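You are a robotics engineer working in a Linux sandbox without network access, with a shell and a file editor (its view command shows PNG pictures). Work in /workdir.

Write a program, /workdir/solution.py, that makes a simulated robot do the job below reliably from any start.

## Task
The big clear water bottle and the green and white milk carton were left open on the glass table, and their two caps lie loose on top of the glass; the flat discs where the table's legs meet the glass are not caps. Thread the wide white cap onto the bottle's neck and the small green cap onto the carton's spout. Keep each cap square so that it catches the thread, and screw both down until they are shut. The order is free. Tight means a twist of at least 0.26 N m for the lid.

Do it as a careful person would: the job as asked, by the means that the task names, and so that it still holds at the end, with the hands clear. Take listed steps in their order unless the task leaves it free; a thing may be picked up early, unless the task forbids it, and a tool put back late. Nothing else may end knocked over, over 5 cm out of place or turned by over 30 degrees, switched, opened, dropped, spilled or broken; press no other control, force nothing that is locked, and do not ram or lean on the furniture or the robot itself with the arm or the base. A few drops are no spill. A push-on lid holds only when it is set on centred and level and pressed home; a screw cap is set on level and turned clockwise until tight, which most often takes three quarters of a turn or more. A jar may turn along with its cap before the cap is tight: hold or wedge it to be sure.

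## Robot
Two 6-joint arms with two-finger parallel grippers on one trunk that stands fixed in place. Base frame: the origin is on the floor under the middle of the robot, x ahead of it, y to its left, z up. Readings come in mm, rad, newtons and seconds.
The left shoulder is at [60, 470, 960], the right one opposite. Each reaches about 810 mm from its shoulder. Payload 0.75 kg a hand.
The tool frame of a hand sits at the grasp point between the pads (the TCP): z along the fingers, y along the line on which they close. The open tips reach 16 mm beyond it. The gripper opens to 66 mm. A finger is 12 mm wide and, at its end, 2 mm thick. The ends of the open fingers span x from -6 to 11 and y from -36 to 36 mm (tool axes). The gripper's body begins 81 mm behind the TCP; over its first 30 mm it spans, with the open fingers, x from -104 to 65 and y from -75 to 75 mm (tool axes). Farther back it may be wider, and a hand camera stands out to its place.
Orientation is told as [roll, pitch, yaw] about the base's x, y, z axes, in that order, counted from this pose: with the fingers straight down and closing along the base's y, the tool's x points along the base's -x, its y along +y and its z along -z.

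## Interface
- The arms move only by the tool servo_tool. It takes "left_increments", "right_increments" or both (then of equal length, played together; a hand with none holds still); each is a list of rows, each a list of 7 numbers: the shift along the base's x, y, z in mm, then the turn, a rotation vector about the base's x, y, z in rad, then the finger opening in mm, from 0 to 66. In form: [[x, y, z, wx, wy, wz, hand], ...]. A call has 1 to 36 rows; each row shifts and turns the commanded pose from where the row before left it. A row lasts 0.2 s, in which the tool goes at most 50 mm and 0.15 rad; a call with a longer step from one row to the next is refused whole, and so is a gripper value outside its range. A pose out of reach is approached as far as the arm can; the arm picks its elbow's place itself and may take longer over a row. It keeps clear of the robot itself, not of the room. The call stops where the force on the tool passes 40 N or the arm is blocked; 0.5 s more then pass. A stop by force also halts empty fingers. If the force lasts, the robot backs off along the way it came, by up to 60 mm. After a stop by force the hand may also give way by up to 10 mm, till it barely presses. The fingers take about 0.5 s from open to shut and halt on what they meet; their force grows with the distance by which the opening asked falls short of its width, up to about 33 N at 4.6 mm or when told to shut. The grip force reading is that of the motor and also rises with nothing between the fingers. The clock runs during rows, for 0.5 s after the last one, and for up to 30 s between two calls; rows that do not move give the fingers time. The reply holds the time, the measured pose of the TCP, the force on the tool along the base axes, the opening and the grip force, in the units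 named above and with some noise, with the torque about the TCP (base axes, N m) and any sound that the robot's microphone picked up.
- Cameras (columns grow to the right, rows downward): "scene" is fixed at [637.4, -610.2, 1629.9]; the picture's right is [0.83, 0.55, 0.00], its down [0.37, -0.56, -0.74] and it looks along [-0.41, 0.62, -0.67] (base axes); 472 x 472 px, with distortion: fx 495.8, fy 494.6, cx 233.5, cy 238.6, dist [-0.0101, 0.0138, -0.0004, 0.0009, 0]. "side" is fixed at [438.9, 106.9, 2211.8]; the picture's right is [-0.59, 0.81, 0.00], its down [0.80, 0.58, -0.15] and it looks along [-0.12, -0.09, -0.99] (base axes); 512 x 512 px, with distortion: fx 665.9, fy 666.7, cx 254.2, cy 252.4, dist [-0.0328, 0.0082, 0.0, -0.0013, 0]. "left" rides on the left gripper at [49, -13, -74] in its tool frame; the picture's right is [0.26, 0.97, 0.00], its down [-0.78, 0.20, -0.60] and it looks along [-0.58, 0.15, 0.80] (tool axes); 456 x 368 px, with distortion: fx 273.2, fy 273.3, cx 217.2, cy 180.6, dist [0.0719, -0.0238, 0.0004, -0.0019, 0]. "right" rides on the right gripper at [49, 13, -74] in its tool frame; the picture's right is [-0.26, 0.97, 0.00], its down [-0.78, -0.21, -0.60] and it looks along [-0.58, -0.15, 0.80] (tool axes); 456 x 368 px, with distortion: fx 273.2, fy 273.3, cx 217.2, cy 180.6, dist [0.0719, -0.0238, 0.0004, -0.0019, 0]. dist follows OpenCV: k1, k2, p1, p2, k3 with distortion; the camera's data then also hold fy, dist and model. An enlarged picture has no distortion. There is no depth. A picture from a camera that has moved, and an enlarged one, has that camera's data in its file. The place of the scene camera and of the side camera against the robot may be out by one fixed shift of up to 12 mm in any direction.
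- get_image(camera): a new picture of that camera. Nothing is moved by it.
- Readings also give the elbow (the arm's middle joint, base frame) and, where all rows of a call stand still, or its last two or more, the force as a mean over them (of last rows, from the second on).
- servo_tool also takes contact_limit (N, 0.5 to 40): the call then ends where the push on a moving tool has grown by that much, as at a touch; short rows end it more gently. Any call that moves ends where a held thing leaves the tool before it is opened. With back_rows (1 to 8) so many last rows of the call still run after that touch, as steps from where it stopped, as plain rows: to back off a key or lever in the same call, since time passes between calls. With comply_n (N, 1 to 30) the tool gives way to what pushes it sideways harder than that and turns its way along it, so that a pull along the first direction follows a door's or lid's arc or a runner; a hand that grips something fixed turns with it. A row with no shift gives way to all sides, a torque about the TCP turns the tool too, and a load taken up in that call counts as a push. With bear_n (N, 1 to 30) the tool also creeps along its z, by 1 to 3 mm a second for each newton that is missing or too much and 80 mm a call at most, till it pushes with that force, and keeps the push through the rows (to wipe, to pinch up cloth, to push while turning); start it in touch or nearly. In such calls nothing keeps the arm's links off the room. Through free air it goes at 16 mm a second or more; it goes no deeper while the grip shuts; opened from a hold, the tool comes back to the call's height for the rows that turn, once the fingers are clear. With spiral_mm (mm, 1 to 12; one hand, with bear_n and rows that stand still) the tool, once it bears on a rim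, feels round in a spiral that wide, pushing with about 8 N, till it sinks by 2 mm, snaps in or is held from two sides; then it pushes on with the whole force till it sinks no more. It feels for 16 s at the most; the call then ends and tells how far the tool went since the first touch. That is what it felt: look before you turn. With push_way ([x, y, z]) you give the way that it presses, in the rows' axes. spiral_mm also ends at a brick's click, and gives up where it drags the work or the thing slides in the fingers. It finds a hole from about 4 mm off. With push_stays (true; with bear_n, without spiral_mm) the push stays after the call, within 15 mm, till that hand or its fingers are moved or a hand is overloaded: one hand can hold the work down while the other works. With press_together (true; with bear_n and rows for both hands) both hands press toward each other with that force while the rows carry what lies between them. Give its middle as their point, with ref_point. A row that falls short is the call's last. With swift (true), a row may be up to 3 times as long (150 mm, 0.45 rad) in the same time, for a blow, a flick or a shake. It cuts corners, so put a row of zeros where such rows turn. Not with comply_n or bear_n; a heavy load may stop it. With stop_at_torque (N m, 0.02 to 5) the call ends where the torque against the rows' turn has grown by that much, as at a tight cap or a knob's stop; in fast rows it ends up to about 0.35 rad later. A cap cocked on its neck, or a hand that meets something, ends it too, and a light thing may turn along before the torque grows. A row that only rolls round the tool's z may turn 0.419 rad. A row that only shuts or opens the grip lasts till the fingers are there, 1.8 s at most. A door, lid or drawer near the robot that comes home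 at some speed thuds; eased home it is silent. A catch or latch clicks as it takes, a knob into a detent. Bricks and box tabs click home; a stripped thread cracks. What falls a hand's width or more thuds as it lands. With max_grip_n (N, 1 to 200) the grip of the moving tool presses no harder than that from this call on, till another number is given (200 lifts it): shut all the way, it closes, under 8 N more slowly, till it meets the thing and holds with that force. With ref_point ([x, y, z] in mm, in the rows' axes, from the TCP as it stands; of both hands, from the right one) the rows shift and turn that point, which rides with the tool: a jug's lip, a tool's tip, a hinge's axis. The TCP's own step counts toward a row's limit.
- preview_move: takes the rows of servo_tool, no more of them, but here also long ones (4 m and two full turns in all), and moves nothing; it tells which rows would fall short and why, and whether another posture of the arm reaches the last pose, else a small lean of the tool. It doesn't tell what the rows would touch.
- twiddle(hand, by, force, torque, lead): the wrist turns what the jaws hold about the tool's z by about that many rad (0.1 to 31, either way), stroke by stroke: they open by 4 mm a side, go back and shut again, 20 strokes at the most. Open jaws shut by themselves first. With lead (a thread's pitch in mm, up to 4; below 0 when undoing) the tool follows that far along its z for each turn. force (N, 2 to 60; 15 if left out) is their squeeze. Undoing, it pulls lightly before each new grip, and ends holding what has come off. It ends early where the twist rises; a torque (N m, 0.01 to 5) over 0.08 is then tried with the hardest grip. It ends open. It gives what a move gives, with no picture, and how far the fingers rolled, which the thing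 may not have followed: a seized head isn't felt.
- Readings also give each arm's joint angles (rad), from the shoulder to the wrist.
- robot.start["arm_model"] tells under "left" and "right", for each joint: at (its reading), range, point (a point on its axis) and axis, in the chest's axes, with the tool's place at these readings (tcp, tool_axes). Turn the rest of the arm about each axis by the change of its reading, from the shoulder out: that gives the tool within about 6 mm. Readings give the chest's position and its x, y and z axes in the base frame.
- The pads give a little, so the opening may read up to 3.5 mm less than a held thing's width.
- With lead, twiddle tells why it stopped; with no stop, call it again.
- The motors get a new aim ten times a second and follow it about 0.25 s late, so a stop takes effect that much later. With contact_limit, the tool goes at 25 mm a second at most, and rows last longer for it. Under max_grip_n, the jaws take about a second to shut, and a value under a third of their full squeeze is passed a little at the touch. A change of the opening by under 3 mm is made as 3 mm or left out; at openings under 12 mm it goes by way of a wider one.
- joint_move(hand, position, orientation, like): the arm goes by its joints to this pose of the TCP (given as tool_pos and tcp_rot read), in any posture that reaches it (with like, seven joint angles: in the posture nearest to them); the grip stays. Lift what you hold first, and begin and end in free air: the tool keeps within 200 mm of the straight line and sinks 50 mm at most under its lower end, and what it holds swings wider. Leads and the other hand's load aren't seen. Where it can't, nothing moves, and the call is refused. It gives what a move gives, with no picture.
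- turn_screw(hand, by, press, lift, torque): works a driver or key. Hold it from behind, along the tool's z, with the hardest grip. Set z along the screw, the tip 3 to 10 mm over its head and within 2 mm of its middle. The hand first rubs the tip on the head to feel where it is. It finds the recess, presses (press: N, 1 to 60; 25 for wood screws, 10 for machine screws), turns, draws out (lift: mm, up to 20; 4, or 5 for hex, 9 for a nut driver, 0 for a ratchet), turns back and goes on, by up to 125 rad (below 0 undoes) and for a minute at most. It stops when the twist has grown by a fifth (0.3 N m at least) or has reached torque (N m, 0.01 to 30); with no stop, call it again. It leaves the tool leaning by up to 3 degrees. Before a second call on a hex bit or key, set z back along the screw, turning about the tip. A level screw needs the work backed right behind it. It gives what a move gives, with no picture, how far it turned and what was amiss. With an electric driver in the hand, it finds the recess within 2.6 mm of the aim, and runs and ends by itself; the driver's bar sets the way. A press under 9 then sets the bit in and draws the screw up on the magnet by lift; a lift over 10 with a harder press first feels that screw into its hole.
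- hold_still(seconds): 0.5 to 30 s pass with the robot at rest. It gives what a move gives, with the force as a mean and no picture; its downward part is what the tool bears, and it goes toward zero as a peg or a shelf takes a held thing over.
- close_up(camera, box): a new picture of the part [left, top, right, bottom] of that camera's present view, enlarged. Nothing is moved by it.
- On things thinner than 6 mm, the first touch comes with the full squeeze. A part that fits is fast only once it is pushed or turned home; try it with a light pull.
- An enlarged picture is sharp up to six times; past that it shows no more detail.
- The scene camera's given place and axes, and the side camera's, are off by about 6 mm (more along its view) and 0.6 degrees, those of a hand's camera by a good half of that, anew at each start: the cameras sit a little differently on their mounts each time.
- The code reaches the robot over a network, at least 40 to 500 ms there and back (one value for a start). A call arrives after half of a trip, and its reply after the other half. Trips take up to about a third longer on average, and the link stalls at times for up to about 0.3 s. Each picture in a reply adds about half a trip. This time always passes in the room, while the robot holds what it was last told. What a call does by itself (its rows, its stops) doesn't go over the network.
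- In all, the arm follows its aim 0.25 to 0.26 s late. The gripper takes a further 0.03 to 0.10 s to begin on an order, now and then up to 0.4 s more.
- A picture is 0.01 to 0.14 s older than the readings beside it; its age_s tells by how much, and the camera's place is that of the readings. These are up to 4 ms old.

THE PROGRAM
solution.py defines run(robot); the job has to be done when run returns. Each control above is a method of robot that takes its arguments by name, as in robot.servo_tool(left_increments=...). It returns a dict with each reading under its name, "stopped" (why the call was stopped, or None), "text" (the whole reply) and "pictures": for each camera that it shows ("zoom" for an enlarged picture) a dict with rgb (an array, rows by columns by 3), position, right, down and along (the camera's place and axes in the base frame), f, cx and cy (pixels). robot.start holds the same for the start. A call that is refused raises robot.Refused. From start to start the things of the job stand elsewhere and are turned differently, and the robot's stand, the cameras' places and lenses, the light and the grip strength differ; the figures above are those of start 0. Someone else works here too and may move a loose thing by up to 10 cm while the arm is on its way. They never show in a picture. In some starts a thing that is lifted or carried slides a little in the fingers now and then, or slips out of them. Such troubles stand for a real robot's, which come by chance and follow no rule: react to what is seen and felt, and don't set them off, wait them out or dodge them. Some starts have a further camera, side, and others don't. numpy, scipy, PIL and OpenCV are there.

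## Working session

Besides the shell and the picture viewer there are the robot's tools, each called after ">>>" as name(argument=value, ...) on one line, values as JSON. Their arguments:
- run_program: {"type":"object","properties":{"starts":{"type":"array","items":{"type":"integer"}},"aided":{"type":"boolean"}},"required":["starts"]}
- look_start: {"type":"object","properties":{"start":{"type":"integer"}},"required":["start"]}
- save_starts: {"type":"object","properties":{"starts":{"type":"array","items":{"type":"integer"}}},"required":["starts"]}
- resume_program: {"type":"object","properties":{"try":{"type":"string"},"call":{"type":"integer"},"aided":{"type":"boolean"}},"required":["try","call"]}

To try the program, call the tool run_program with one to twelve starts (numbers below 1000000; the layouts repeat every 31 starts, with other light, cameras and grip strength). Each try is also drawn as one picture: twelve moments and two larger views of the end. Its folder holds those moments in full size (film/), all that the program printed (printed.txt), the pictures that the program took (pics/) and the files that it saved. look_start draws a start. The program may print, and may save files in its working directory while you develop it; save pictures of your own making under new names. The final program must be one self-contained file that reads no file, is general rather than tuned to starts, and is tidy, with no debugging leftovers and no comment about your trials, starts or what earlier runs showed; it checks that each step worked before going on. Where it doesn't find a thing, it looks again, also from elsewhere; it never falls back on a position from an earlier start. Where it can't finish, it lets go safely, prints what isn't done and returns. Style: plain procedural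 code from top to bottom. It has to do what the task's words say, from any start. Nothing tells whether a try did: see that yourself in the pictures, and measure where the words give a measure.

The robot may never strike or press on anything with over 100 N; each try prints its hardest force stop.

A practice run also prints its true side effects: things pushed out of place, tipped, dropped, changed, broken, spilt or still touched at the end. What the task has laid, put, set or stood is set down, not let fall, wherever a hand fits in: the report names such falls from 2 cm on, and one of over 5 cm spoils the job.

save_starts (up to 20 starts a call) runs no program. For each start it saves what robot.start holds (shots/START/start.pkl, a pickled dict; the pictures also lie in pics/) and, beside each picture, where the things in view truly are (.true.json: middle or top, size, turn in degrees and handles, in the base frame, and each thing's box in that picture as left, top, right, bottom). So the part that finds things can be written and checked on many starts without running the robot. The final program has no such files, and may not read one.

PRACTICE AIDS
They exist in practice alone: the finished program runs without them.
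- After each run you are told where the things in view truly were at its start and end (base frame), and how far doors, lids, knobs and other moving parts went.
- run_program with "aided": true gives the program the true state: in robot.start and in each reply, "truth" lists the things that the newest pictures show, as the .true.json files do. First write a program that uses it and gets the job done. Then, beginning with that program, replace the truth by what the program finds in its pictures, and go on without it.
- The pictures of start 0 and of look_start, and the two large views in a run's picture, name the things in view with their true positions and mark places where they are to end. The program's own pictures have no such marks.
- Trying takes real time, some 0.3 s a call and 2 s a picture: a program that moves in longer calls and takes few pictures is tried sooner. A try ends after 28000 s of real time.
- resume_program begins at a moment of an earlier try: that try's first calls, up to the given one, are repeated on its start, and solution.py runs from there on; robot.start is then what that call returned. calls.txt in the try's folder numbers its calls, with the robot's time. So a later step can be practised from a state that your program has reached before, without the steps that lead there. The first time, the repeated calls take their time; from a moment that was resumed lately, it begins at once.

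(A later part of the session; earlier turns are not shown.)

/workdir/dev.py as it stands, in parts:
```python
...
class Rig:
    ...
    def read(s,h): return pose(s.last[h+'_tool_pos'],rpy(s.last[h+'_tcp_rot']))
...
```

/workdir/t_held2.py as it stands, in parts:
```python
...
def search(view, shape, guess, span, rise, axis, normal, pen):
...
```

```bash
cd /workdir && for d in runs/049_start64 runs/049_start80 runs/047_start62; do echo $d; grep -E "step|WRING|LEAVE|REGRIP|plan_strokes" $d/dbg.txt | cut -c1-210; done
```

```text
runs/049_start64
[162|323]   step 2/2 press 6 [390.1 200.8 990.2] [-5.  5. 12.] e1.28 tw -0.00 strain 0 rel 2 turned 3 along -1 gc[386, 199, 984] y-114 t1 carton[384, 200, 867] y17 t1
[181|347]   step 27/27 press 6 [389.6 202.3 991. ] [-0. -1. 13.] e1.28 tw -0.03 strain 0 rel 25 turned 27 along -1 gc[385, 199, 984] y-133 t0 carton[385, 200, 867] y16 t0
[183|350]   step 27/27 press 6 [390.1 202.2 990.8] [-2.  2.  3.] e1.28 tw -0.06 strain 0 rel 49 turned 49 along 3 gc[385, 199, 983] y-160 t0 carton[386, 199, 867] y13 t0
[185|352]   step 27/27 press 6 [390.9 201.8 990.4] [-9.  8.  8.] e1.27 tw -0.07 strain 0 rel 76 turned 76 along 3 gc[386, 199, 983] y173 t0 carton[386, 199, 866] y13 t0
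[190|358] plan_strokes [ 126. -204.    0.]
[198|373] REGRIP  [388.  202.  987.1] tw 0.00 rel 75 turned 76 along 3 gc[384, 201, 983] y173 t0 carton[383, 200, 867] y12 t0
[200|376]   step 33/33 press 6 [388.6 201.8 986.8] [-12.   8.   3.] e1.28 tw -0.06 strain 0 rel 108 turned 109 along 3 gc[384, 200, 983] y140 t0 carton[384, 200, 867] y12 t0
[202|378]   step 33/33 press 6 [388.4 201.1 986.3] [-1. -0. 13.] e1.28 tw -0.06 strain 0 rel 140 turned 141 along 4 gc[384, 199, 983] y108 t0 carton[384, 200, 867] y12 t0
[204|382]   step 32/33 press 6 [389.6 202.3 986.1] [-9.  7.  1.] e1.28 tw -0.03 strain 0 rel 171 turned 172 along 5 gc[385, 200, 982] y76 t0 carton[385, 201, 867] y11 t0
[206|384]   step 33/33 press 6 [389.4 202.1 985.7] [-6.  5. 13.] e1.28 tw -0.06 strain 0 rel 204 turned 206 along 4 gc[385, 200, 982] y43 t0 carton[384, 201, 867] y11 t0
[208|388]   step 33/33 press 6 [388.9 201.8 985.4] [-11.   9.  -0.] e1.28 tw -0.02 strain 0 rel 237 turned 239 along 4 gc[384, 200, 981] y10 t0 carton[384, 200, 867] y11 t0
[208|388] plan_strokes [ 126. -204.    0.]
[217|402] REGRIP  [388.  202.4 988.1] tw 0.00 rel 237 turned 239 along 4 gc[384, 201, 981] y10 t0 carton[384, 201, 866] y11 t0
[218|403]   step 0/0 press 11 [387.9 202.3 987.8] [-6.  5. 11.] e1.28 tw -0.11 strain 0 rel 237 turned 239 along 4 gc[384, 201, 981] y10 t0 carton[384, 201, 866] y11 t0
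[219|404]   step -0/0 press 22 [388.1 202.4 987.8] [-5.  1. 27.] e1.28 tw -0.04 strain 0 rel 237 turned 239 along 4 gc[384, 201, 981] y10 t0 carton[384, 201, 866] y11 t0
[221|406]   step 15/16 press 22 [388.1 202.5 987.6] [-7.  4. 24.] e1.28 tw 0.10 strain 0 rel 252 turned 255 along 4 gc[384, 201, 981] y-5 t0 carton[384, 201, 866] y11 t0
[223|408]   step 6/7 press 22 [388.2 202.2 987.6] [-10.   8.  20.] e1.28 tw 0.17 strain 0 rel 258 turned 261 along 4 gc[384, 200, 981] y-12 t0 carton[384, 200, 867] y10 t0
[225|409]   step 6/7 press 22 [388.9 203.  987.2] [-9.  6. 22.] e1.28 tw 0.23 strain 6 rel 263 turned 266 along 5 gc[385, 201, 981] y-18 t0 carton[385, 201, 866] y9 t0
[227|411]   step 6/7 press 22 [388.9 202.9 987.2] [-4.  4. 24.] e1.28 tw 0.28 strain 13 rel 268 turned 271 along 7 gc[385, 201, 981] y-24 t0 carton[385, 201, 866] y8 t0
[229|412]   step 6/7 press 22 [388.6 202.1 987.3] [-12.   9.  17.] e1.28 tw 0.26 strain 19 rel 268 turned 271 along 13 gc[384, 200, 981] y-30 t0 carton[384, 200, 866] y2 t0
[231|414]   step 6/7 press 22 [387.9 201.3 987.2] [-3.  3. 26.] e1.28 tw 0.29 strain 25 rel 268 turned 271 along 19 gc[384, 199, 981] y-36 t0 carton[384, 199, 866] y-4 t0
[233|416]   step 6/7 press 22 [388.4 201.6 986.9] [-9.  6. 19.] e1.28 tw 0.26 strain 32 rel 268 turned 272 along 24 gc[384, 199, 981] y-41 t0 carton[384, 199, 866] y-9 t0
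[233|416] WRING  [388.4 201.6 988.1] tw 0.29 rel 268 turned 272 along 24 gc[384, 199, 981] y-41 t0 carton[384, 199, 866] y-9 t0
[233|416] plan_strokes [ 126. -204.    0.]
[234|417]   step 0/0 press 2 [388.4 201.6 987.1] [-5.  1. -1.] e1.27 tw -0.04 strain 32 rel 268 turned 272 along 24 gc[385, 199, 981] y-41 t0 carton[384, 199, 867] y-9 t0
[236|419]   step -23/-24 press 2 [387.2 198.6 986.9] [-9.  8.  1.] e1.27 tw -0.21 strain 32 rel 267 turned 272 along 1 gc[383, 197, 981] y-18 t0 carton[383, 197, 866] y13 t0
[240|423] LEAVE_AS_FOUND  [387.4 198.5 987.3] tw 0.29 rel 268 turned 272 along 2 gc[383, 197, 981] y-18 t0 carton[383, 197, 866] y14 t0
[360|640]   step 35/35 press 6 [ 439.9   53.9 1045.6] [-16.  15.  -4.] e0.99 tw -0.05 strain 0 rel 30 turned 35 along 0 wc[436, 51, 1031] y-103 t1 bottle[434, 52, 895] y-95 t1
[361|643]   step 35/35 press 6 [ 438.5   54.3 1045. ] [-18.  15.  -1.] e0.74 tw -0.07 strain 0 rel 64 turned 70 along 0 wc[434, 51, 1030] y-138 t1 bottle[433, 52, 895] y-96 t1
[361|643] plan_strokes [ -13. -113.   35.]
[370|660] REGRIP  [ 435.    55.7 1045.5] tw 0.00 rel 64 turned 70 along 0 wc[433, 53, 1030] y-138 t0 bottle[433, 53, 894] y-96 t0
[371|663]   step 33/33 press 6 [ 437.1   57.5 1045. ] [ 14. -14.   4.] e1.16 tw -0.03 strain 0 rel 96 turned 103 along 0 wc[434, 53, 1029] y-172 t0 bottle[434, 53, 894] y-98 t0
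[372|666]   step 33/33 press 6 [ 439.2   58.  1044.7] [-12.  11.   3.] e1.04 tw -0.06 strain 0 rel 127 turned 137 along 0 wc[435, 53, 1029] y155 t0 bottle[435, 53, 894] y-100 t0
[373|669]   step 32/33 press 6 [ 439.2   57.6 1044.3] [-17.  13.   0.] e0.65 tw -0.04 strain 0 rel 159 turned 169 along 0 wc[433, 53, 1029] y122 t0 bottle[434, 52, 894] y-101 t0
[373|669] plan_strokes [ -12. -112.   35.]
[390|695] REGRIP  [ 437.5   54.5 1044.4] tw 0.00 rel 159 turned 169 along 0 wc[434, 52, 1029] y122 t0 bottle[434, 52, 894] y-101 t0
[391|698]   step 36/35 press 6 [ 438.7   55.7 1043.9] [ 13. -15.   5.] e1.18 tw -0.05 strain 0 rel 194 turned 205 along 0 wc[435, 52, 1028] y86 t0 bottle[435, 52, 894] y-102 t0
[392|700]   step 34/35 press 6 [ 439.5   55.8 1043.2] [-14.  12.   6.] e1.04 tw -0.04 strain 0 rel 229 turned 240 along 0 wc[435, 52, 1028] y51 t0 bottle[435, 52, 894] y-102 t0
[392|700] plan_strokes [ -13. -113.   35.]
[406|722] REGRIP  [ 438.6   55.  1043.4] tw 0.00 rel 229 turned 240 along 0 wc[435, 52, 1028] y51 t0 bottle[435, 52, 894] y-102 t0
[407|723]   step 0/0 press 11 [ 438.8   54.9 1043.3] [-3.  2. 18.] e1.15 tw -0.07 strain 0 rel 229 turned 240 along 0 wc[435, 52, 1028] y51 t0 bottle[435, 52, 894] y-102 t0
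[408|724]   step -0/0 press 22 [ 438.8   54.8 1043.3] [-12.  17.  20.] e1.15 tw -0.19 strain 0 rel 229 turned 240 along 0 wc[435, 52, 1028] y51 t0 bottle[435, 52, 894] y-102 t0
[409|726]   step 16/15 press 22 [ 437.6   55.5 1042.9] [ 1. -4. 12.] e1.16 tw 0.01 strain 0 rel 243 turned 255 along 0 wc[433, 52, 1028] y35 t0 bottle[433, 52, 894] y-104 t0
[410|728]   step 7/7 press 22 [ 437.4   54.9 1042.5] [-16.  12.  21.] e1.14 tw 0.11 strain 0 rel 249 turned 262 along 0 wc[433, 52, 1028] y28 t0 bottle[433, 52, 894] y-105 t0
[411|729]   step 7/7 press 22 [ 438.3   55.2 1042.6] [-15.  11.  20.] e1.11 tw 0.07 strain 0 rel 255 turned 269 along 0 wc[434, 52, 1028] y21 t0 bottle[434, 52, 894] y-106 t0
[412|730]   step 7/7 press 22 [ 440.1   55.5 1042.4] [-18.  13.  16.] e1.07 tw 0.35 strain 0 rel 259 turned 276 along 0 wc[435, 52, 1028] y15 t0 bottle[435, 52, 894] y-108 t0
[413|732]   step 7/7 press 22 [ 440.9   55.4 1042.3] [-7.  4. 20.] e1.01 tw 0.29 strain 0 rel 264 turned 282 along 0 wc[436, 52, 1028] y9 t0 bottle[436, 52, 894] y-109 t0
[414|733]   step 6/7 press 22 [ 440.9   55.5 1042.2] [-14.  10.  17.] e0.96 tw 0.35 strain 0 rel 270 turned 288 along 0 wc[436, 52, 1027] y3 t0 bottle[436, 52, 894] y-109 t0
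[415|734]   step 6/7 press 22 [ 439.7   55.3 1041.5] [-17.  11.  16.] e0.90 tw 0.54 strain 6 rel 271 turned 285 along 9 wc[435, 52, 1027] y-2 t0 bottle[435, 52, 894] y-113 t0
[416|736]   step 7/7 press 22 [ 439.2   55.3 1039.7] [-18.  10.  15.] e0.83 tw 0.36 strain 6 rel 271 turned 292 along 9 wc[434, 52, 1027] y-3 t0 bottle[434, 52, 894] y-114 t0
[416|736] WRING  [ 439.2   55.3 1043.4] tw 0.54 rel 271 turned 292 along 9 wc[434, 52, 1027] y-3 t0 bottle[434, 52, 894] y-114 t0
[416|736] plan_strokes [ -13. -113.   35.]
[429|757] REGRIP  [ 437.4   55.2 1043.3] tw 0.54 rel 271 turned 292 along 9 wc[434, 52, 1027] y-3 t0 bottle[434, 52, 894] y-114 t0
[430|758]   step -0/0 press 11 [ 437.9   55.3 1043.2] [-11.  15.   9.] e1.15 tw -0.36 strain 6 rel 271 turned 292 along 9 wc[434, 52, 1027] y-3 t0 bottle[434, 52, 894] y-114 t0
[431|760]   step 0/0 press 22 [ 438.5   54.6 1043.3] [ 3. -3. 36.] e1.15 tw -0.09 strain 6 rel 271 turned 292 along 9 wc[435, 51, 1028] y-3 t0 bottle[434, 52, 894] y-114 t0
[432|761]   step 7/7 press 22 [ 438.9   56.  1042.7] [  8. -10.  12.] e1.15 tw 0.28 strain 6 rel 271 turned 299 along 9 wc[435, 52, 1027] y-9 t0 bottle[435, 52, 894] y-120 t0
[433|763]   step 6/7 press 22 [ 439.9   55.8 1040.7] [ 6. -6. 35.] e1.17 tw 0.27 strain 6 rel 271 turned 305 along 9 wc[436, 52, 1027] y-11 t0 bottle[436, 52, 894] y-122 t0
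[434|764]   step 6/7 press 22 [ 438.6   55.6 1039.5] [-14.  12.  16.] e1.15 tw 0.44 strain 12 rel 271 turned 302 along 19 wc[434, 52, 1027] y-14 t0 bottle[434, 52, 894] y-125 t0
[434|764] WRING  [ 438.6   55.6 1043.3] tw 0.54 rel 271 turned 302 along 19 wc[434, 52, 1027] y-14 t0 bottle[434, 52, 894] y-125 t0
[434|764] plan_strokes [ -13. -113.   35.]
[445|782] REGRIP  [ 437.5   55.4 1042.8] tw 0.54 rel 271 turned 302 along 19 wc[434, 52, 1028] y-14 t0 bottle[434, 52, 894] y-125 t0
[446|783]   step -0/0 press 11 [ 437.9   54.9 1043. ] [ 3. -1. 18.] e1.16 tw -0.12 strain 12 rel 271 turned 302 along 19 wc[434, 52, 1028] y-14 t0 bottle[434, 52, 894] y-125 t0
[447|784]   step -0/0 press 22 [ 438.    55.  1042.8] [ 2. -2. 32.] e1.16 tw -0.29 strain 12 rel 270 turned 302 along 19 wc[434, 52, 1027] y-13 t0 bottle[434, 52, 894] y-125 t0
[448|785]   step 6/7 press 22 [ 440.4   56.1 1042. ] [-4.  2. 22.] e1.16 tw 0.53 strain 18 rel 271 turned 299 along 28 wc[436, 53, 1027] y-19 t0 bottle[436, 52, 894] y-130 t0
[449|787]   step 7/7 press 22 [ 435.3   53.8 1042.5] [ 11. -13.  23.] e1.18 tw 0.03 strain 18 rel 271 turned 306 along 28 wc[431, 50, 1028] y-26 t0 bottle[432, 49, 894] y-137 t0
[450|788]   step 7/7 press 22 [ 434.5   53.4 1041.9] [-18.  12.  16.] e1.15 tw 0.31 strain 18 rel 271 turned 313 along 28 wc[430, 50, 1027] y-33 t0 bottle[430, 50, 894] y-144 t0
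[451|790]   step 7/7 press 22 [ 437.1   56.4 1041.8] [-18.  12.  17.] e1.14 tw 0.40 strain 25 rel 271 turned 310 along 38 wc[432, 53, 1027] y-39 t0 bottle[432, 53, 894] y-150 t0
[452|791]   step 6/7 press 22 [ 439.2   56.9 1041.8] [-15.  11.  15.] e1.10 tw 0.54 strain 31 rel 271 turned 307 along 46 wc[434, 53, 1027] y-45 t0 bottle[434, 53, 894] y-156 t0
[452|791] WRING  [ 439.2   56.9 1042.8] tw 0.54 rel 271 turned 307 along 46 wc[434, 53, 1027] y-45 t0 bottle[434, 53, 894] y-156 t0
[452|791] plan_strokes [ -12. -112.   35.]
[453|793]   step 1/0 press 2 [ 438.5   55.9 1042.4] [-10.  11.  -6.] e1.08 tw -0.20 strain 31 rel 271 turned 307 along 46 wc[434, 52, 1028] y-46 t0 bottle[434, 53, 894] y-157 t0
[454|795]   step -23/-23 press 2 [ 437.1   55.  1042.2] [ 14. -14.   5.] e1.17 tw -0.39 strain 31 rel 271 turned 307 along 23 wc[433, 52, 1027] y-23 t0 bottle[433, 52, 894] y-134 t0
[455|797]   step -23/-23 press 2 [ 435.6   53.8 1042. ] [-11.  15.   1.] e1.12 tw -0.49 strain 31 rel 270 turned 307 along -0 wc[432, 51, 1027] y1 t0 bottle[432, 51, 894] y-111 t0
[458|801] LEAVE_AS_FOUND  [ 435.    53.6 1042.9] tw 0.54 rel 270 turned 307 along -0 wc[432, 51, 1027] y1 t0 bottle[432, 51, 894] y-111 t0
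runs/049_start80
[155|296]   step 2/2 press 6 [388.5 211.5 989.6] [-6.  4. 13.] e1.32 tw -0.06 strain 0 rel 1 turned 1 along 1 gc[390, 212, 984] y163 t1 carton[389, 214, 867] y-148 t1
[171|316]   step 26/27 press 6 [388.8 210.9 989.5] [-9.  9. 10.] e1.32 tw -0.03 strain 0 rel 22 turned 23 along 4 gc[390, 211, 984] y139 t2 carton[390, 214, 867] y-152 t1
[173|319]   step 27/27 press 6 [389.7 212.9 989.3] [-5.  4.  6.] e1.32 tw -0.05 strain 0 rel 40 turned 41 along 13 gc[391, 213, 984] y112 t1 carton[393, 213, 867] y-161 t1
[175|321]   step 27/27 press 6 [389.4 212.3 989.2] [-0. -0. 13.] e1.32 tw -0.03 strain 0 rel 66 turned 66 along 15 gc[390, 213, 984] y85 t2 carton[392, 213, 867] y-162 t1
[180|327] plan_strokes [ 122. -203.    0.]
[190|342] REGRIP  [395.  212.2 987.7] tw 0.00 rel 65 turned 66 along 15 gc[396, 213, 983] y85 t0 carton[396, 213, 866] y-163 t0
[192|344]   step 34/35 press 6 [395.2 212.4 987.5] [-1.  2. 13.] e1.29 tw 0.01 strain 0 rel 100 turned 101 along 15 gc[396, 213, 983] y50 t0 carton[396, 213, 866] y-163 t0
[194|347]   step 35/35 press 6 [395.5 212.1 987.2] [-5.  5.  4.] e1.29 tw -0.03 strain 0 rel 135 turned 136 along 15 gc[396, 213, 983] y15 t0 carton[396, 213, 867] y-163 t0
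[196|350]   step 35/35 press 6 [395.5 211.7 986.7] [-4.  3.  9.] e1.28 tw -0.02 strain 0 rel 170 turned 170 along 16 gc[396, 212, 982] y-20 t0 carton[396, 213, 867] y-163 t0
[198|353]   step 34/35 press 6 [396.3 211.7 986.4] [-3.  3.  9.] e1.28 tw -0.00 strain 0 rel 204 turned 205 along 15 gc[397, 213, 982] y-54 t0 carton[397, 213, 867] y-163 t0
[200|356]   step 35/35 press 6 [396.4 212.6 986. ] [-8.  6.  4.] e1.28 tw -0.00 strain 0 rel 238 turned 240 along 15 gc[397, 213, 981] y-89 t0 carton[397, 213, 867] y-164 t0
[200|356] plan_strokes [ 123. -202.    0.]
[212|372] REGRIP  [395.3 212.3 989.1] tw 0.00 rel 238 turned 240 along 15 gc[396, 213, 981] y-89 t0 carton[396, 213, 867] y-164 t0
[213|374]   step 0/0 press 11 [395.7 212.3 989. ] [-12.  10.  10.] e1.28 tw -0.08 strain 0 rel 238 turned 240 along 15 gc[396, 213, 981] y-89 t0 carton[396, 213, 866] y-164 t0
[214|375]   step -0/0 press 22 [396.1 212.3 989. ] [-3.  3. 31.] e1.28 tw -0.06 strain 0 rel 238 turned 240 along 15 gc[396, 213, 981] y-89 t0 carton[396, 213, 866] y-164 t0
[216|376]   step 14/15 press 22 [396.2 212.2 989. ] [-4.  6. 21.] e1.28 tw 0.16 strain 0 rel 253 turned 254 along 15 gc[397, 213, 981] y-104 t0 carton[397, 213, 867] y-164 t0
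[218|378]   step 6/7 press 22 [396.4 212.4 988.9] [-4.  4. 25.] e1.28 tw 0.22 strain 6 rel 259 turned 260 along 16 gc[397, 213, 981] y-110 t0 carton[397, 213, 866] y-164 t0
[220|379]   step 6/7 press 22 [396.6 212.8 988.7] [-6.  6. 22.] e1.28 tw 0.27 strain 13 rel 264 turned 265 along 17 gc[397, 213, 981] y-116 t0 carton[397, 214, 866] y-165 t0
[222|381]   step 6/7 press 22 [396.6 212.6 988.7] [-9.  7. 21.] e1.27 tw 0.27 strain 19 rel 269 turned 270 along 18 gc[397, 213, 981] y-122 t0 carton[397, 213, 866] y-166 t0
[224|382]   step 6/7 press 22 [396.3 211.  988.7] [-11.  11.  18.] e1.27 tw 0.30 strain 25 rel 269 turned 271 along 24 gc[397, 212, 981] y-128 t0 carton[397, 212, 866] y-172 t0
[226|384]   step 6/7 press 22 [396.5 210.8 988.5] [ 6. -5. 34.] e1.27 tw 0.32 strain 31 rel 269 turned 271 along 29 gc[397, 211, 981] y-133 t0 carton[397, 211, 866] y-177 t0
[226|384] WRING  [396.5 210.8 989.1] tw 0.32 rel 269 turned 271 along 29 gc[397, 211, 981] y-133 t0 carton[397, 211, 866] y-177 t0
[226|384] plan_strokes [ 122. -203.    0.]
[227|386]   step 1/0 press 2 [396.3 210.6 988.9] [-9.  8. -9.] e1.27 tw -0.03 strain 31 rel 268 turned 271 along 29 gc[397, 212, 981] y-133 t0 carton[397, 211, 867] y-178 t0
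[229|388]   step -28/-29 press 2 [396.5 208.2 988.9] [-9.  6.  4.] e1.26 tw -0.34 strain 31 rel 268 turned 270 along 2 gc[397, 209, 981] y-105 t0 carton[397, 209, 866] y-150 t0
[233|391] LEAVE_AS_FOUND  [395.8 208.  988. ] tw 0.32 rel 268 turned 270 along 2 gc[397, 209, 981] y-105 t0 carton[397, 209, 866] y-150 t0
< truncated lines 103-119 >
...3 1042.6] [-1. -1. 20.] e1.09 tw -0.06 strain 0 rel 210 turned 237 along 0 wc[440, 58, 1028] y11 t0 bottle[440, 58, 894] y61 t0
[441|752]   step 0/0 press 22 [ 435.2   61.3 1042.3] [-0. -1. 28.] e1.09 tw -0.23 strain 0 rel 210 turned 237 along 0 wc[440, 58, 1028] y11 t0 bottle[440, 58, 894] y61 t0
[442|754]   step 19/18 press 22 [ 434.6   60.9 1042.6] [ -6. -14.  19.] e1.09 tw -0.03 strain 0 rel 229 turned 255 along 0 wc[439, 58, 1028] y-8 t0 bottle[439, 58, 894] y61 t0
[443|755]   step 7/7 press 22 [ 435.2   60.9 1042.1] [ -9. -20.  19.] e1.04 tw -0.02 strain 0 rel 236 turned 262 along 0 wc[440, 58, 1028] y-15 t0 bottle[440, 58, 894] y61 t0
[444|756]   step 7/7 press 22 [ 435.2   60.7 1042.2] [ -8. -19.  18.] e0.98 tw 0.00 strain 0 rel 243 turned 270 along 0 wc[440, 58, 1028] y-22 t0 bottle[440, 58, 894] y61 t0
[445|758]   step 7/7 press 22 [ 434.7   61.7 1042.2] [ -9. -22.  20.] e0.89 tw 0.13 strain 0 rel 250 turned 277 along 0 wc[439, 59, 1028] y-30 t0 bottle[439, 59, 894] y60 t0
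[446|759]   step 7/7 press 22 [ 434.8   62.5 1042.2] [ -9. -23.  16.] e0.77 tw 0.21 strain 0 rel 256 turned 284 along 0 wc[439, 60, 1028] y-37 t0 bottle[439, 60, 894] y59 t0
[447|760]   step 6/6 press 22 [ 434.6   62.4 1042.3] [ -7. -23.  17.] e0.66 tw 0.36 strain 0 rel 261 turned 289 along 0 wc[439, 60, 1028] y-42 t0 bottle[439, 60, 894] y59 t0
[447|760] WRING  [ 434.6   62.4 1042.7] tw 0.36 rel 261 turned 289 along 0 wc[439, 60, 1028] y-42 t0 bottle[439, 60, 894] y59 t0
[447|760] plan_strokes [75. 10. 55.]
[461|782] REGRIP  [ 434.6   64.1 1042. ] tw 0.36 rel 261 turned 289 along 0 wc[439, 61, 1028] y-43 t0 bottle[439, 61, 894] y58 t0
[462|783]   step 0/0 press 11 [ 434.3   64.2 1041.9] [ -8. -11.  12.] e1.08 tw -0.12 strain 0 rel 261 turned 289 along 0 wc[439, 61, 1028] y-43 t0 bottle[439, 61, 894] y58 t0
[463|785]   step 0/0 press 22 [ 434.7   64.1 1041.9] [-11. -14.  24.] e1.08 tw 0.10 strain 0 rel 261 turned 289 along 0 wc[439, 61, 1028] y-43 t0 bottle[439, 61, 894] y58 t0
[464|786]   step 7/7 press 22 [ 434.8   64.  1041.8] [11. 14. 19.] e1.10 tw 0.07 strain 0 rel 263 turned 296 along 0 wc[439, 61, 1028] y-50 t0 bottle[439, 61, 894] y53 t0
[465|788]   step 7/7 press 22 [ 435.1   62.4 1041.6] [ -7. -18.  21.] e1.10 tw 0.35 strain 0 rel 268 turned 304 along 0 wc[439, 59, 1027] y-57 t0 bottle[439, 59, 894] y51 t0
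[466|789]   step 7/7 press 22 [ 435.    64.9 1041.9] [ -6. -10.  23.] e1.04 tw 0.28 strain 0 rel 269 turned 311 along 0 wc[439, 62, 1027] y-64 t0 bottle[439, 62, 894] y45 t0
[467|790]   step 7/7 press 22 [ 434.7   65.2 1041.8] [ -8. -19.  18.] e1.00 tw 0.47 strain 7 rel 271 turned 307 along 10 wc[438, 62, 1027] y-71 t0 bottle[439, 62, 894] y40 t0
[468|792]   step 7/7 press 22 [ 433.6   64.9 1041.7] [ -7. -20.  19.] e0.93 tw 0.49 strain 14 rel 271 turned 304 along 21 wc[437, 62, 1027] y-78 t0 bottle[437, 62, 894] y33 t0
[469|793]   step 7/7 press 22 [ 433.7   65.4 1041.9] [ -8. -21.  18.] e0.83 tw 0.49 strain 21 rel 270 turned 300 along 31 wc[437, 63, 1027] y-84 t0 bottle[437, 63, 894] y26 t0
[470|794]   step 7/7 press 22 [ 434.6   65.8 1041.9] [ -9. -24.  18.] e0.69 tw 0.57 strain 28 rel 270 turned 297 along 42 wc[438, 63, 1027] y-91 t0 bottle[438, 63, 894] y19 t0
[471|795]   step 3/4 press 22 [ 435.2   64.9 1042. ] [ -7. -24.  18.] e0.61 tw 0.51 strain 31 rel 270 turned 295 along 47 wc[438, 62, 1027] y-94 t0 bottle[438, 62, 894] y16 t0
[471|795] WRING  [ 435.2   64.9 1042. ] tw 0.57 rel 270 turned 295 along 47 wc[438, 62, 1027] y-94 t0 bottle[438, 62, 894] y16 t0
[471|795] plan_strokes [70. 10. 55.]
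[472|797]   step 0/0 press 2 [ 436.2   64.5 1042.4] [-10. -19.  -8.] e0.59 tw -0.50 strain 31 rel 271 turned 295 along 47 wc[440, 61, 1028] y-95 t0 bottle[439, 62, 894] y16 t0
[473|799]   step -23/-24 press 2 [ 440.1   64.6 1041.9] [10. 24.  1.] e0.97 tw -0.83 strain 31 rel 270 turned 295 along 24 wc[444, 61, 1027] y-72 t0 bottle[444, 61, 894] y38 t0
[474|801]   step -24/-24 press 2 [ 431.    66.7 1042.1] [ 8. 14.  3.] e1.09 tw -0.36 strain 31 rel 270 turned 295 along -0 wc[436, 63, 1027] y-47 t0 bottle[436, 63, 894] y63 t0
[477|805] LEAVE_AS_FOUND  [ 432.7   67.2 1041.9] tw 0.57 rel 270 turned 295 along -0 wc[436, 63, 1027] y-47 t0 bottle[436, 63, 894] y63 t0
runs/047_start62
[54|115]   step 26/27 press 6 [472.1 186.6 990.3] [-9.  5.  7.] e1.04 tw -0.02 strain 0 rel 27 turned 25 along 1 gc[480, 194, 984] y-47 t1 carton[478, 196, 867] y40 t1
[56|118]   step 27/27 press 6 [471.9 185.9 990.2] [-17.  10.   2.] e0.95 tw -0.02 strain 0 rel 54 turned 52 along 1 gc[479, 193, 984] y-75 t2 carton[478, 195, 867] y39 t1
[58|121]   step 27/27 press 6 [472.  187.3 989.6] [-18.  10.  -0.] e0.83 tw -0.06 strain 0 rel 82 turned 78 along 2 gc[479, 195, 983] y-103 t1 carton[478, 196, 867] y39 t1
[62|129] plan_strokes [ 126. -199.    0.]
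[76|153] REGRIP  [462.8 195.1 987.6] tw 0.00 rel 82 turned 78 along 2 gc[470, 203, 983] y-103 t0 carton[470, 203, 866] y39 t0
[78|156]   step 32/32 press 6 [463.  195.1 987.1] [ 0. -1. 12.] e0.91 tw 0.02 strain 0 rel 115 turned 110 along 2 gc[470, 203, 983] y-136 t0 carton[471, 203, 866] y39 t0
[80|160]   step 32/32 press 6 [462.9 194.9 986.8] [-10.   7.   2.] e0.90 tw -0.02 strain 0 rel 148 turned 143 along 2 gc[471, 203, 982] y-169 t0 carton[471, 203, 866] y39 t0
[82|164]   step 32/32 press 6 [462.9 195.1 986.4] [-1.  1. 12.] e0.90 tw 0.01 strain 0 rel 179 turned 175 along 2 gc[471, 203, 982] y159 t0 carton[471, 203, 866] y38 t0
[84|167]   step 33/32 press 6 [463.9 195.3 986.3] [-10.   8.   3.] e0.89 tw -0.04 strain 0 rel 214 turned 208 along 2 gc[472, 203, 982] y125 t1 carton[471, 203, 867] y39 t0
[86|171]   step 33/32 press 6 [464.3 195.6 985.9] [-3.  0. 10.] e0.89 tw 0.03 strain 0 rel 246 turned 239 along 3 gc[472, 203, 981] y92 t1 carton[471, 203, 867] y38 t0
[86|171] plan_strokes [ 126. -199.    0.]
[97|191] REGRIP  [462.9 194.8 989.3] tw 0.00 rel 246 turned 239 along 3 gc[470, 202, 981] y92 t0 carton[471, 203, 867] y38 t0
[98|192]   step -0/0 press 11 [463.3 194.2 988.9] [ 0.  2. 22.] e0.94 tw -0.13 strain 0 rel 246 turned 239 along 3 gc[470, 202, 981] y92 t0 carton[470, 203, 867] y38 t0
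[99|194]   step -0/0 press 22 [463.8 194.3 988.7] [-13.  13.  18.] e0.93 tw -0.19 strain 0 rel 246 turned 239 along 3 gc[470, 202, 981] y92 t0 carton[471, 203, 867] y38 t0
[101|196]   step 15/16 press 22 [463.8 193.2 988.5] [-10.   8.  18.] e0.93 tw 0.06 strain 0 rel 257 turned 251 along 6 gc[471, 201, 981] y77 t0 carton[471, 201, 867] y34 t0
[103|198]   step 7/7 press 22 [462.2 190.6 988.2] [-9.  8. 22.] e0.93 tw 0.08 strain 0 rel 257 turned 251 along 13 gc[469, 198, 981] y70 t0 carton[469, 198, 867] y27 t0
[105|200]   step 6/7 press 22 [462.3 190.4 988.1] [ 5. -6. 32.] e0.93 tw 0.26 strain 6 rel 263 turned 258 along 13 gc[469, 198, 981] y64 t0 carton[469, 198, 866] y27 t0
[107|203]   step 6/7 press 22 [462.3 190.2 988.1] [-14.   6.  16.] e0.93 tw 0.23 strain 13 rel 268 turned 264 along 13 gc[469, 198, 981] y58 t0 carton[469, 198, 866] y26 t0
[109|205]   step 6/7 press 22 [462.8 191.  988.1] [-14.   9.  20.] e0.92 tw 0.30 strain 19 rel 270 turned 265 along 18 gc[470, 199, 981] y52 t0 carton[470, 199, 866] y22 t0
[111|207]   step 5/7 press 22 [463.7 191.9 988. ] [ 7. -7. 33.] e0.92 tw 0.35 strain 24 rel 270 turned 266 along 23 gc[471, 200, 981] y47 t0 carton[471, 200, 866] y17 t0
[113|210]   step 7/7 press 22 [463.9 191.6 988. ] [-16.  14.  15.] e0.92 tw 0.11 strain 24 rel 270 turned 266 along 29 gc[471, 200, 981] y41 t0 carton[471, 200, 866] y11 t0
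[115|212]   step 6/7 press 22 [464.4 191.8 987.9] [ 4. -4. 30.] e0.92 tw 0.43 strain 30 rel 270 turned 265 along 36 gc[471, 200, 981] y35 t0 carton[471, 200, 866] y5 t0
[117|214]   step 6/7 press 22 [464.5 191.4 988. ] [-15.  12.  16.] e0.92 tw 0.27 strain 36 rel 270 turned 266 along 41 gc[472, 200, 981] y29 t0 carton[472, 200, 866] y-1 t0
[119|217]   step 6/7 press 24 [464.6 190.3 987.9] [-18.  13.  18.] e0.91 tw 0.27 strain 43 rel 270 turned 267 along 47 gc[471, 198, 981] y23 t0 carton[472, 198, 866] y-7 t0
[121|219]   step 6/7 press 25 [464.4 189.7 987.8] [ 0.  0. 32.] e0.91 tw 0.45 strain 48 rel 270 turned 266 along 53 gc[471, 198, 981] y18 t0 carton[471, 198, 866] y-12 t0
[123|221]   step 6/7 press 26 [464.5 189.7 987.7] [-6.  5. 25.] e0.91 tw 0.38 strain 54 rel 270 turned 268 along 57 gc[472, 198, 981] y13 t0 carton[471, 198, 866] y-17 t0
[123|221] WRING  [464.5 189.7 989.3] tw 0.45 rel 270 turned 268 along 57 gc[472, 198, 981] y13 t0 carton[471, 198, 866] y-17 t0
[123|221] plan_strokes [ 125. -200.    0.]
[124|224]   step 1/0 press 2 [464.2 189.7 988.3] [-10.   7.  -1.] e0.91 tw -0.09 strain 54 rel 269 turned 268 along 57 gc[472, 198, 981] y13 t0 carton[472, 198, 867] y-18 t0
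[126|227]   step -28/-28 press 2 [463.7 189.4 988.3] [-0.  0.  2.] e0.91 tw -0.19 strain 54 rel 269 turned 267 along 30 gc[471, 198, 981] y41 t0 carton[471, 198, 867] y10 t0
[128|230]   step -29/-29 press 2 [466.  190.8 988.1] [-7.  5.  3.] e0.90 tw -0.23 strain 54 rel 270 turned 267 along 1 gc[473, 199, 981] y70 t0 carton[473, 199, 867] y40 t0
[132|235] LEAVE_AS_FOUND  [465.3 190.7 988.8] tw 0.45 rel 269 turned 267 along 0 gc[473, 199, 981] y71 t0 carton[473, 199, 866] y40 t0
[185|347]   step 33/32 press 6 [ 429.7   -7.8 1044.9] [ -9. -16.   4.] e1.08 tw -0.10 strain 0 rel 27 turned 33 along 0 wc[431, -5, 1030] y-162 t0 bottle[431, -6, 894] y-96 t0
[186|350]   step 32/32 press 6 [ 429.1   -4.1 1045.3] [-10. -23.   1.] e0.76 tw -0.06 strain 0 rel 58 turned 65 along 0 wc[431, -2, 1031] y166 t1 bottle[431, -4, 895] y-97 t1
[186|350] plan_strokes [87. -8. 45.]
[201|378] REGRIP  [ 429.7   -8.8 1044.3] tw 0.00 rel 59 turned 65 along 0 wc[431, -6, 1030] y165 t0 bottle[431, -6, 894] y-97 t0
[202|380]   step 32/32 press 6 [ 429.5   -8.1 1044.4] [12. 14. 11.] e1.21 tw -0.01 strain 0 rel 88 turned 97 along 0 wc[431, -5, 1030] y134 t0 bottle[431, -5, 894] y-99 t0
[203|383]   step 32/32 press 6 [ 429.4   -8.3 1044.4] [ -8. -14.   2.] e1.09 tw -0.04 strain 0 rel 120 turned 129 along 0 wc[431, -6, 1029] y102 t0 bottle[431, -5, 894] y-99 t0
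[204|386]   step 31/32 press 6 [ 430.4   -7.3 1044. ] [ -9. -21.   0.] e0.60 tw -0.03 strain 0 rel 151 turned 160 along 0 wc[431, -5, 1029] y71 t0 bottle[431, -5, 894] y-99 t0
[204|386] plan_strokes [86. -9. 45.]
[219|414] REGRIP  [ 430.2   -8.9 1042.6] tw 0.00 rel 152 turned 160 along 0 wc[432, -5, 1029] y70 t0 bottle[432, -5, 894] y-99 t0
[220|417]   step 27/27 press 6 [ 429.8   -8.7 1042.8] [12. 12.  8.] e1.18 tw 0.00 strain 0 rel 179 turned 187 along 0 wc[432, -4, 1029] y43 t0 bottle[431, -4, 894] y-99 t0
[221|420]   step 27/26 press 6 [ 429.6   -9.4 1042.4] [-10. -16.   1.] e1.16 tw -0.06 strain 0 rel 203 turned 214 along 0 wc[432, -6, 1028] y16 t0 bottle[432, -6, 894] y-102 t0
[222|422]   step 26/26 press 6 [ 428.7   -5.6 1042.6] [ -7. -16.   1.] e0.90 tw -0.05 strain 0 rel 226 turned 240 along 0 wc[431, -3, 1028] y-10 t0 bottle[431, -3, 894] y-105 t0
[222|422] plan_strokes [87. -8. 45.]
[232|442] REGRIP  [ 430.1   -5.9 1042.1] tw 0.00 rel 226 turned 240 along 0 wc[431, -3, 1028] y-10 t0 bottle[431, -3, 894] y-105 t0
[233|444]   step 0/0 press 11 [ 430.6   -4.8 1041.9] [-8. -8. 12.] e1.19 tw -0.26 strain 0 rel 226 turned 240 along 0 wc[432, -2, 1028] y-10 t0 bottle[431, -2, 894] y-105 t0
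[234|445]   step -0/0 press 22 [ 430.7   -5.1 1041.5] [-1.  2. 32.] e1.19 tw -0.25 strain 0 rel 226 turned 240 along 0 wc[432, -2, 1028] y-10 t0 bottle[431, -2, 894] y-105 t0
[235|448]   step 16/15 press 22 [ 429.6   -8.7 1042.3] [ -4. -10.   3.] e1.18 tw -0.06 strain 0 rel 238 turned 256 along 0 wc[431, -6, 1028] y-26 t0 bottle[431, -6, 894] y-109 t0
[236|450]   step 7/7 press 22 [ 430.4   -6.9 1041.9] [-13. -22.  19.] e1.16 tw 0.05 strain 0 rel 245 turned 263 along 0 wc[432, -4, 1028] y-33 t0 bottle[431, -5, 894] y-109 t0
[237|451]   step 7/7 press 22 [ 427.9   -4.3 1041.8] [-10. -19.  16.] e1.12 tw 0.04 strain 0 rel 248 turned 270 along 0 wc[429, -2, 1028] y-40 t0 bottle[429, -2, 894] y-113 t0
[238|453]   step 7/7 press 22 [ 427.7   -3.9 1041.8] [-12. -19.  17.] e1.07 tw 0.19 strain 0 rel 253 turned 276 along 0 wc[429, -1, 1028] y-46 t0 bottle[429, -1, 894] y-114 t0
[239|454]   step 6/7 press 22 [ 428.3   -2.3 1041.7] [-10. -17.  15.] e1.00 tw 0.30 strain 0 rel 258 turned 283 along 0 wc[429, 0, 1028] y-53 t0 bottle[429, 0, 894] y-116 t0
[240|456]   step 6/7 press 22 [ 429.1   -3.1 1041.7] [ -9. -16.  18.] e0.92 tw 0.33 strain 0 rel 262 turned 289 along 0 wc[430, 0, 1028] y-59 t0 bottle[430, 0, 894] y-118 t0
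[241|458]   step 7/7 press 22 [ 430.2   -5.1 1041.6] [ -8. -19.  17.] e0.82 tw 0.41 strain 7 rel 266 turned 285 along 11 wc[431, -2, 1028] y-66 t0 bottle[431, -3, 894] y-121 t0
[242|459]   step 6/7 press 22 [ 430.8   -5.3 1041.8] [-10. -21.  16.] e0.71 tw 0.51 strain 13 rel 270 turned 282 along 20 wc[432, -3, 1027] y-72 t0 bottle[432, -3, 894] y-123 t0
[243|461]   step 5/6 press 22 [ 430.4   -5.9 1041.8] [-12. -25.  16.] e0.59 tw 0.43 strain 19 rel 270 turned 279 along 28 wc[431, -4, 1027] y-77 t0 bottle[431, -4, 894] y-128 t0
[243|461] WRING  [ 430.4   -5.9 1042.1] tw 0.51 rel 270 turned 279 along 28 wc[431, -4, 1027] y-77 t0 bottle[431, -4, 894] y-128 t0
[243|461] plan_strokes [86. -9. 45.]
[258|489] REGRIP  [ 429.7   -6.6 1042. ] tw 0.51 rel 270 turned 279 along 28 wc[431, -3, 1027] y-78 t0 bottle[431, -3, 894] y-129 t0
[259|490]   step -0/0 press 11 [ 430.4   -5.9 1041.7] [-3. -1. 19.] e1.20 tw -0.20 strain 19 rel 271 turned 279 along 28 wc[432, -3, 1028] y-78 t0 bottle[432, -3, 894] y-128 t0
[260|492]   step 0/0 press 22 [ 430.2   -5.9 1041.5] [ -6. -10.  24.] e1.20 tw 0.10 strain 19 rel 271 turned 279 along 28 wc[432, -3, 1027] y-78 t0 bottle[431, -3, 894] y-128 t0
[261|494]   step 7/7 press 22 [ 429.3   -7.4 1041.8] [10.  9. 22.] e1.21 tw 0.43 strain 25 rel 270 turned 276 along 38 wc[430, -5, 1027] y-84 t0 bottle[430, -5, 894] y-135 t0
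[262|496]   step 6/7 press 22 [ 429.6   -6.6 1041.8] [-3. -6. 22.] e1.22 tw 0.50 strain 32 rel 270 turned 273 along 48 wc[431, -4, 1027] y-90 t0 bottle[431, -4, 894] y-141 t0
[262|496] WRING  [ 429.6   -6.6 1042. ] tw 0.51 rel 270 turned 273 along 48 wc[431, -4, 1027] y-90 t0 bottle[431, -4, 894] y-141 t0
[262|496] plan_strokes [86. -9. 45.]
[263|498]   step 0/0 press 2 [ 429.8   -8.1 1042.4] [ -7. -11. -10.] e1.21 tw -0.00 strain 32 rel 270 turned 273 along 48 wc[431, -5, 1028] y-90 t0 bottle[431, -5, 894] y-141 t0
[264|500]   step -21/-22 press 2 [ 437.3   -8.1 1041.6] [-13. -12.   1.] e1.16 tw -0.73 strain 32 rel 270 turned 273 along 26 wc[438, -5, 1027] y-68 t0 bottle[438, -5, 894] y-119 t0
[265|503]   step -24/-23 press 2 [ 429.2   -7.4 1041.4] [-16. -11.  -0.] e0.97 tw -0.85 strain 32 rel 270 turned 273 along 2 wc[430, -4, 1027] y-44 t0 bottle[430, -4, 894] y-95 t0
[268|507] LEAVE_AS_FOUND  [ 429.7   -7.5 1040.7] tw 0.51 rel 270 turned 273 along 2 wc[430, -4, 1027] y-44 t0 bottle[430, -4, 894] y-95 t0
```

```bash
cd /workdir && cat > t_g.py <<'E'
import glob,re
for d in sorted(glob.glob('runs/04[2-9]_*'))+sorted(glob.glob('runs/039_*')):
    try: L=open(d+'/dbg.txt').read().split('\n')
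    except: continue
    s=[l for l in L if 'step' in l and 'carton' in l and re.search(r'press 2[0-9]',l) and not re.search(r'step -?[01]/0',l)]
    if not s: continue
    g=[re.search(r'held.* ([\d.]+)$',l).group(1)[:4] for l in L if '] held' in l][:1]
    print(d[5:],g,' '.join('%s/%s/%s'%re.search(r'press (\d+).*tw ([-\d.]+) strain \d+ rel (\d+)',l).groups() for l in s[2:]),'|',[re.search(r'rel (\d+)',l).group(1) for l in L if 'LEAVE' in l and 'carton' in l], sum('STOP' in l for l in L))
E
python3 t_g.py
```

```text
042_start1 ['28.9'] 22/0.20/266 22/0.29/270 22/0.26/271 22/0.30/271 22/0.29/271 22/0.21/271 | ['270'] 0
042_start29 ['20.0'] 21/0.14/260 21/0.12/261 21/0.23/267 21/0.10/267 21/0.23/268 21/0.26/270 21/0.29/270 21/0.20/270 21/0.29/270 | ['270'] 0
042_start5 ['33.0'] 22/0.24/266 22/0.25/271 22/0.35/271 22/0.34/271 22/0.35/271 | ['271'] 0
047_start62 ['33.0'] 22/0.26/263 22/0.23/268 22/0.30/270 22/0.35/270 22/0.11/270 22/0.43/270 22/0.27/270 24/0.27/270 25/0.45/270 26/0.38/270 | ['269'] 0
047_start66 ['33.0'] 22/0.21/261 22/0.16/268 22/0.31/270 22/0.29/271 22/0.29/270 22/0.28/271 | ['270'] 0
047_start68 ['32.5'] 22/0.10/262 22/0.12/264 22/0.15/268 22/0.34/270 22/0.21/271 22/0.32/271 22/0.25/270 22/0.23/270 | ['270'] 0
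047_start69 ['27.1'] 22/0.24/265 22/0.21/271 22/0.35/270 22/0.32/271 22/0.30/271 | ['270'] 0
047_start70 ['32.7'] 22/0.28/264 22/0.34/270 22/0.34/270 22/0.35/269 22/0.38/270 | ['270'] 0
049_start64 ['26.7'] 22/0.23/263 22/0.28/268 22/0.26/268 22/0.29/268 22/0.26/268 | ['268'] 0
049_start80 ['31.7'] 22/0.27/264 22/0.27/269 22/0.30/269 22/0.32/269 | ['268'] 0
```

```bash
cd /workdir && grep -n -B12 -A4 "not where it was" runs/049_start80/dbg.txt | cut -c1-220; cat fitsio.py
```

```text
129-[274|470] measure 1011 ok [ 445.5   49.9 1011.7] [-0.2  0.2  0.3] m0.83 s1.00
130-[274|470] neck [ 445.58   49.66 1011.53] err [-0.5 -0.2  0.2  0.6 -0.3  1.8  0.  -0.2  0. ] [-3.7  1.4 -0.6]
131-[274|470] plan left -0.5 270 45
132-[276|475] measure 778 NO
133-[279|478] measure 778 ok [ 308.  -178.9  778. ] [-2.   7.1 -0.2] m0.62 s1.00
134-[282|480] measure 778 ok [ 308.2 -178.6  777.5] [-0.2  0.2 -0.5] m0.59 s1.00
135-[295|495] held [-3.7 -1.6 -6.8] [-0.71  0.   -0.7 ] scale 1.005 fit [-0.   0.4  0.1] [0.  0.8] m0.51 43.5 32.0
136-[297|497] held [-3.7 -1.6 -6.8] [-0.71  0.   -0.7 ] scale 1.005 fit [-0.  -0.2  0.5] [-0.2 -1. ] m0.59 43.5 32.1
137-[297|497] FETCH_CAP  [ 445.6   49.7 1011.5] tw 0.00 rel 0 turned 0 along 0 wc[311, -182, 781] y-90 t0 bottle[448, 51, 894] y85 t0
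138-[297|497] FAULT slip the white cap on the bottle
139-[301|506] held [-2.8 -1.6 -6.7] [-0.71  0.   -0.7 ] scale 1.005 fit [-0.4 -0.   0.1] [-2.6 -0.5] m0.30 44.2 31.6
140-[301|506] measure 1011 NO
141:[301|506] Attempt 2 at the white cap on the bottle failed: the neck is not where it was
142-[307|523] LET_GO  [ 445.6   49.7 1011.5] tw 0.00 rel -4 turned 0 along 0 wc[316, -185, 764] y-86 t0 bottle[448, 51, 894] y85 t0
143-[316|546] found [(array([396., 208., 988.]), [[288.0, 46.0]]), (array([ 446.,   48., 1011.]), [[316.0, -192.0]])] gc[397, 209, 981] y-105 t0 carton[397, 209, 866] y-150 t0 wc[316, -185, 764] y-86 t0 bottle[448, 51, 8
144-[316|546] plan left -10.6 270 50
145-[316|546] plan right -3.4 100 50
import pickle, cv2, numpy as np
def fits(run):
    F=pickle.load(open(f'/workdir/runs/{run}/fits.pkl','rb'))
    for o in F.values():
        v=o['view']; v['rgb']=cv2.imdecode(v.pop('png'),1); v['free']=cv2.imdecode(v.pop('mask'),0).astype(np.float32)/255
        rgb = cv2.GaussianBlur(v["rgb"].astype(np.float32), (0, 0), 0.7)
        v["white"] = np.log(rgb.min(2) + 12); v["green"] = np.log(rgb[..., 1] + 12) - np.log((rgb[..., 0] + rgb[..., 2]) / 2 + 12)
    return F
```

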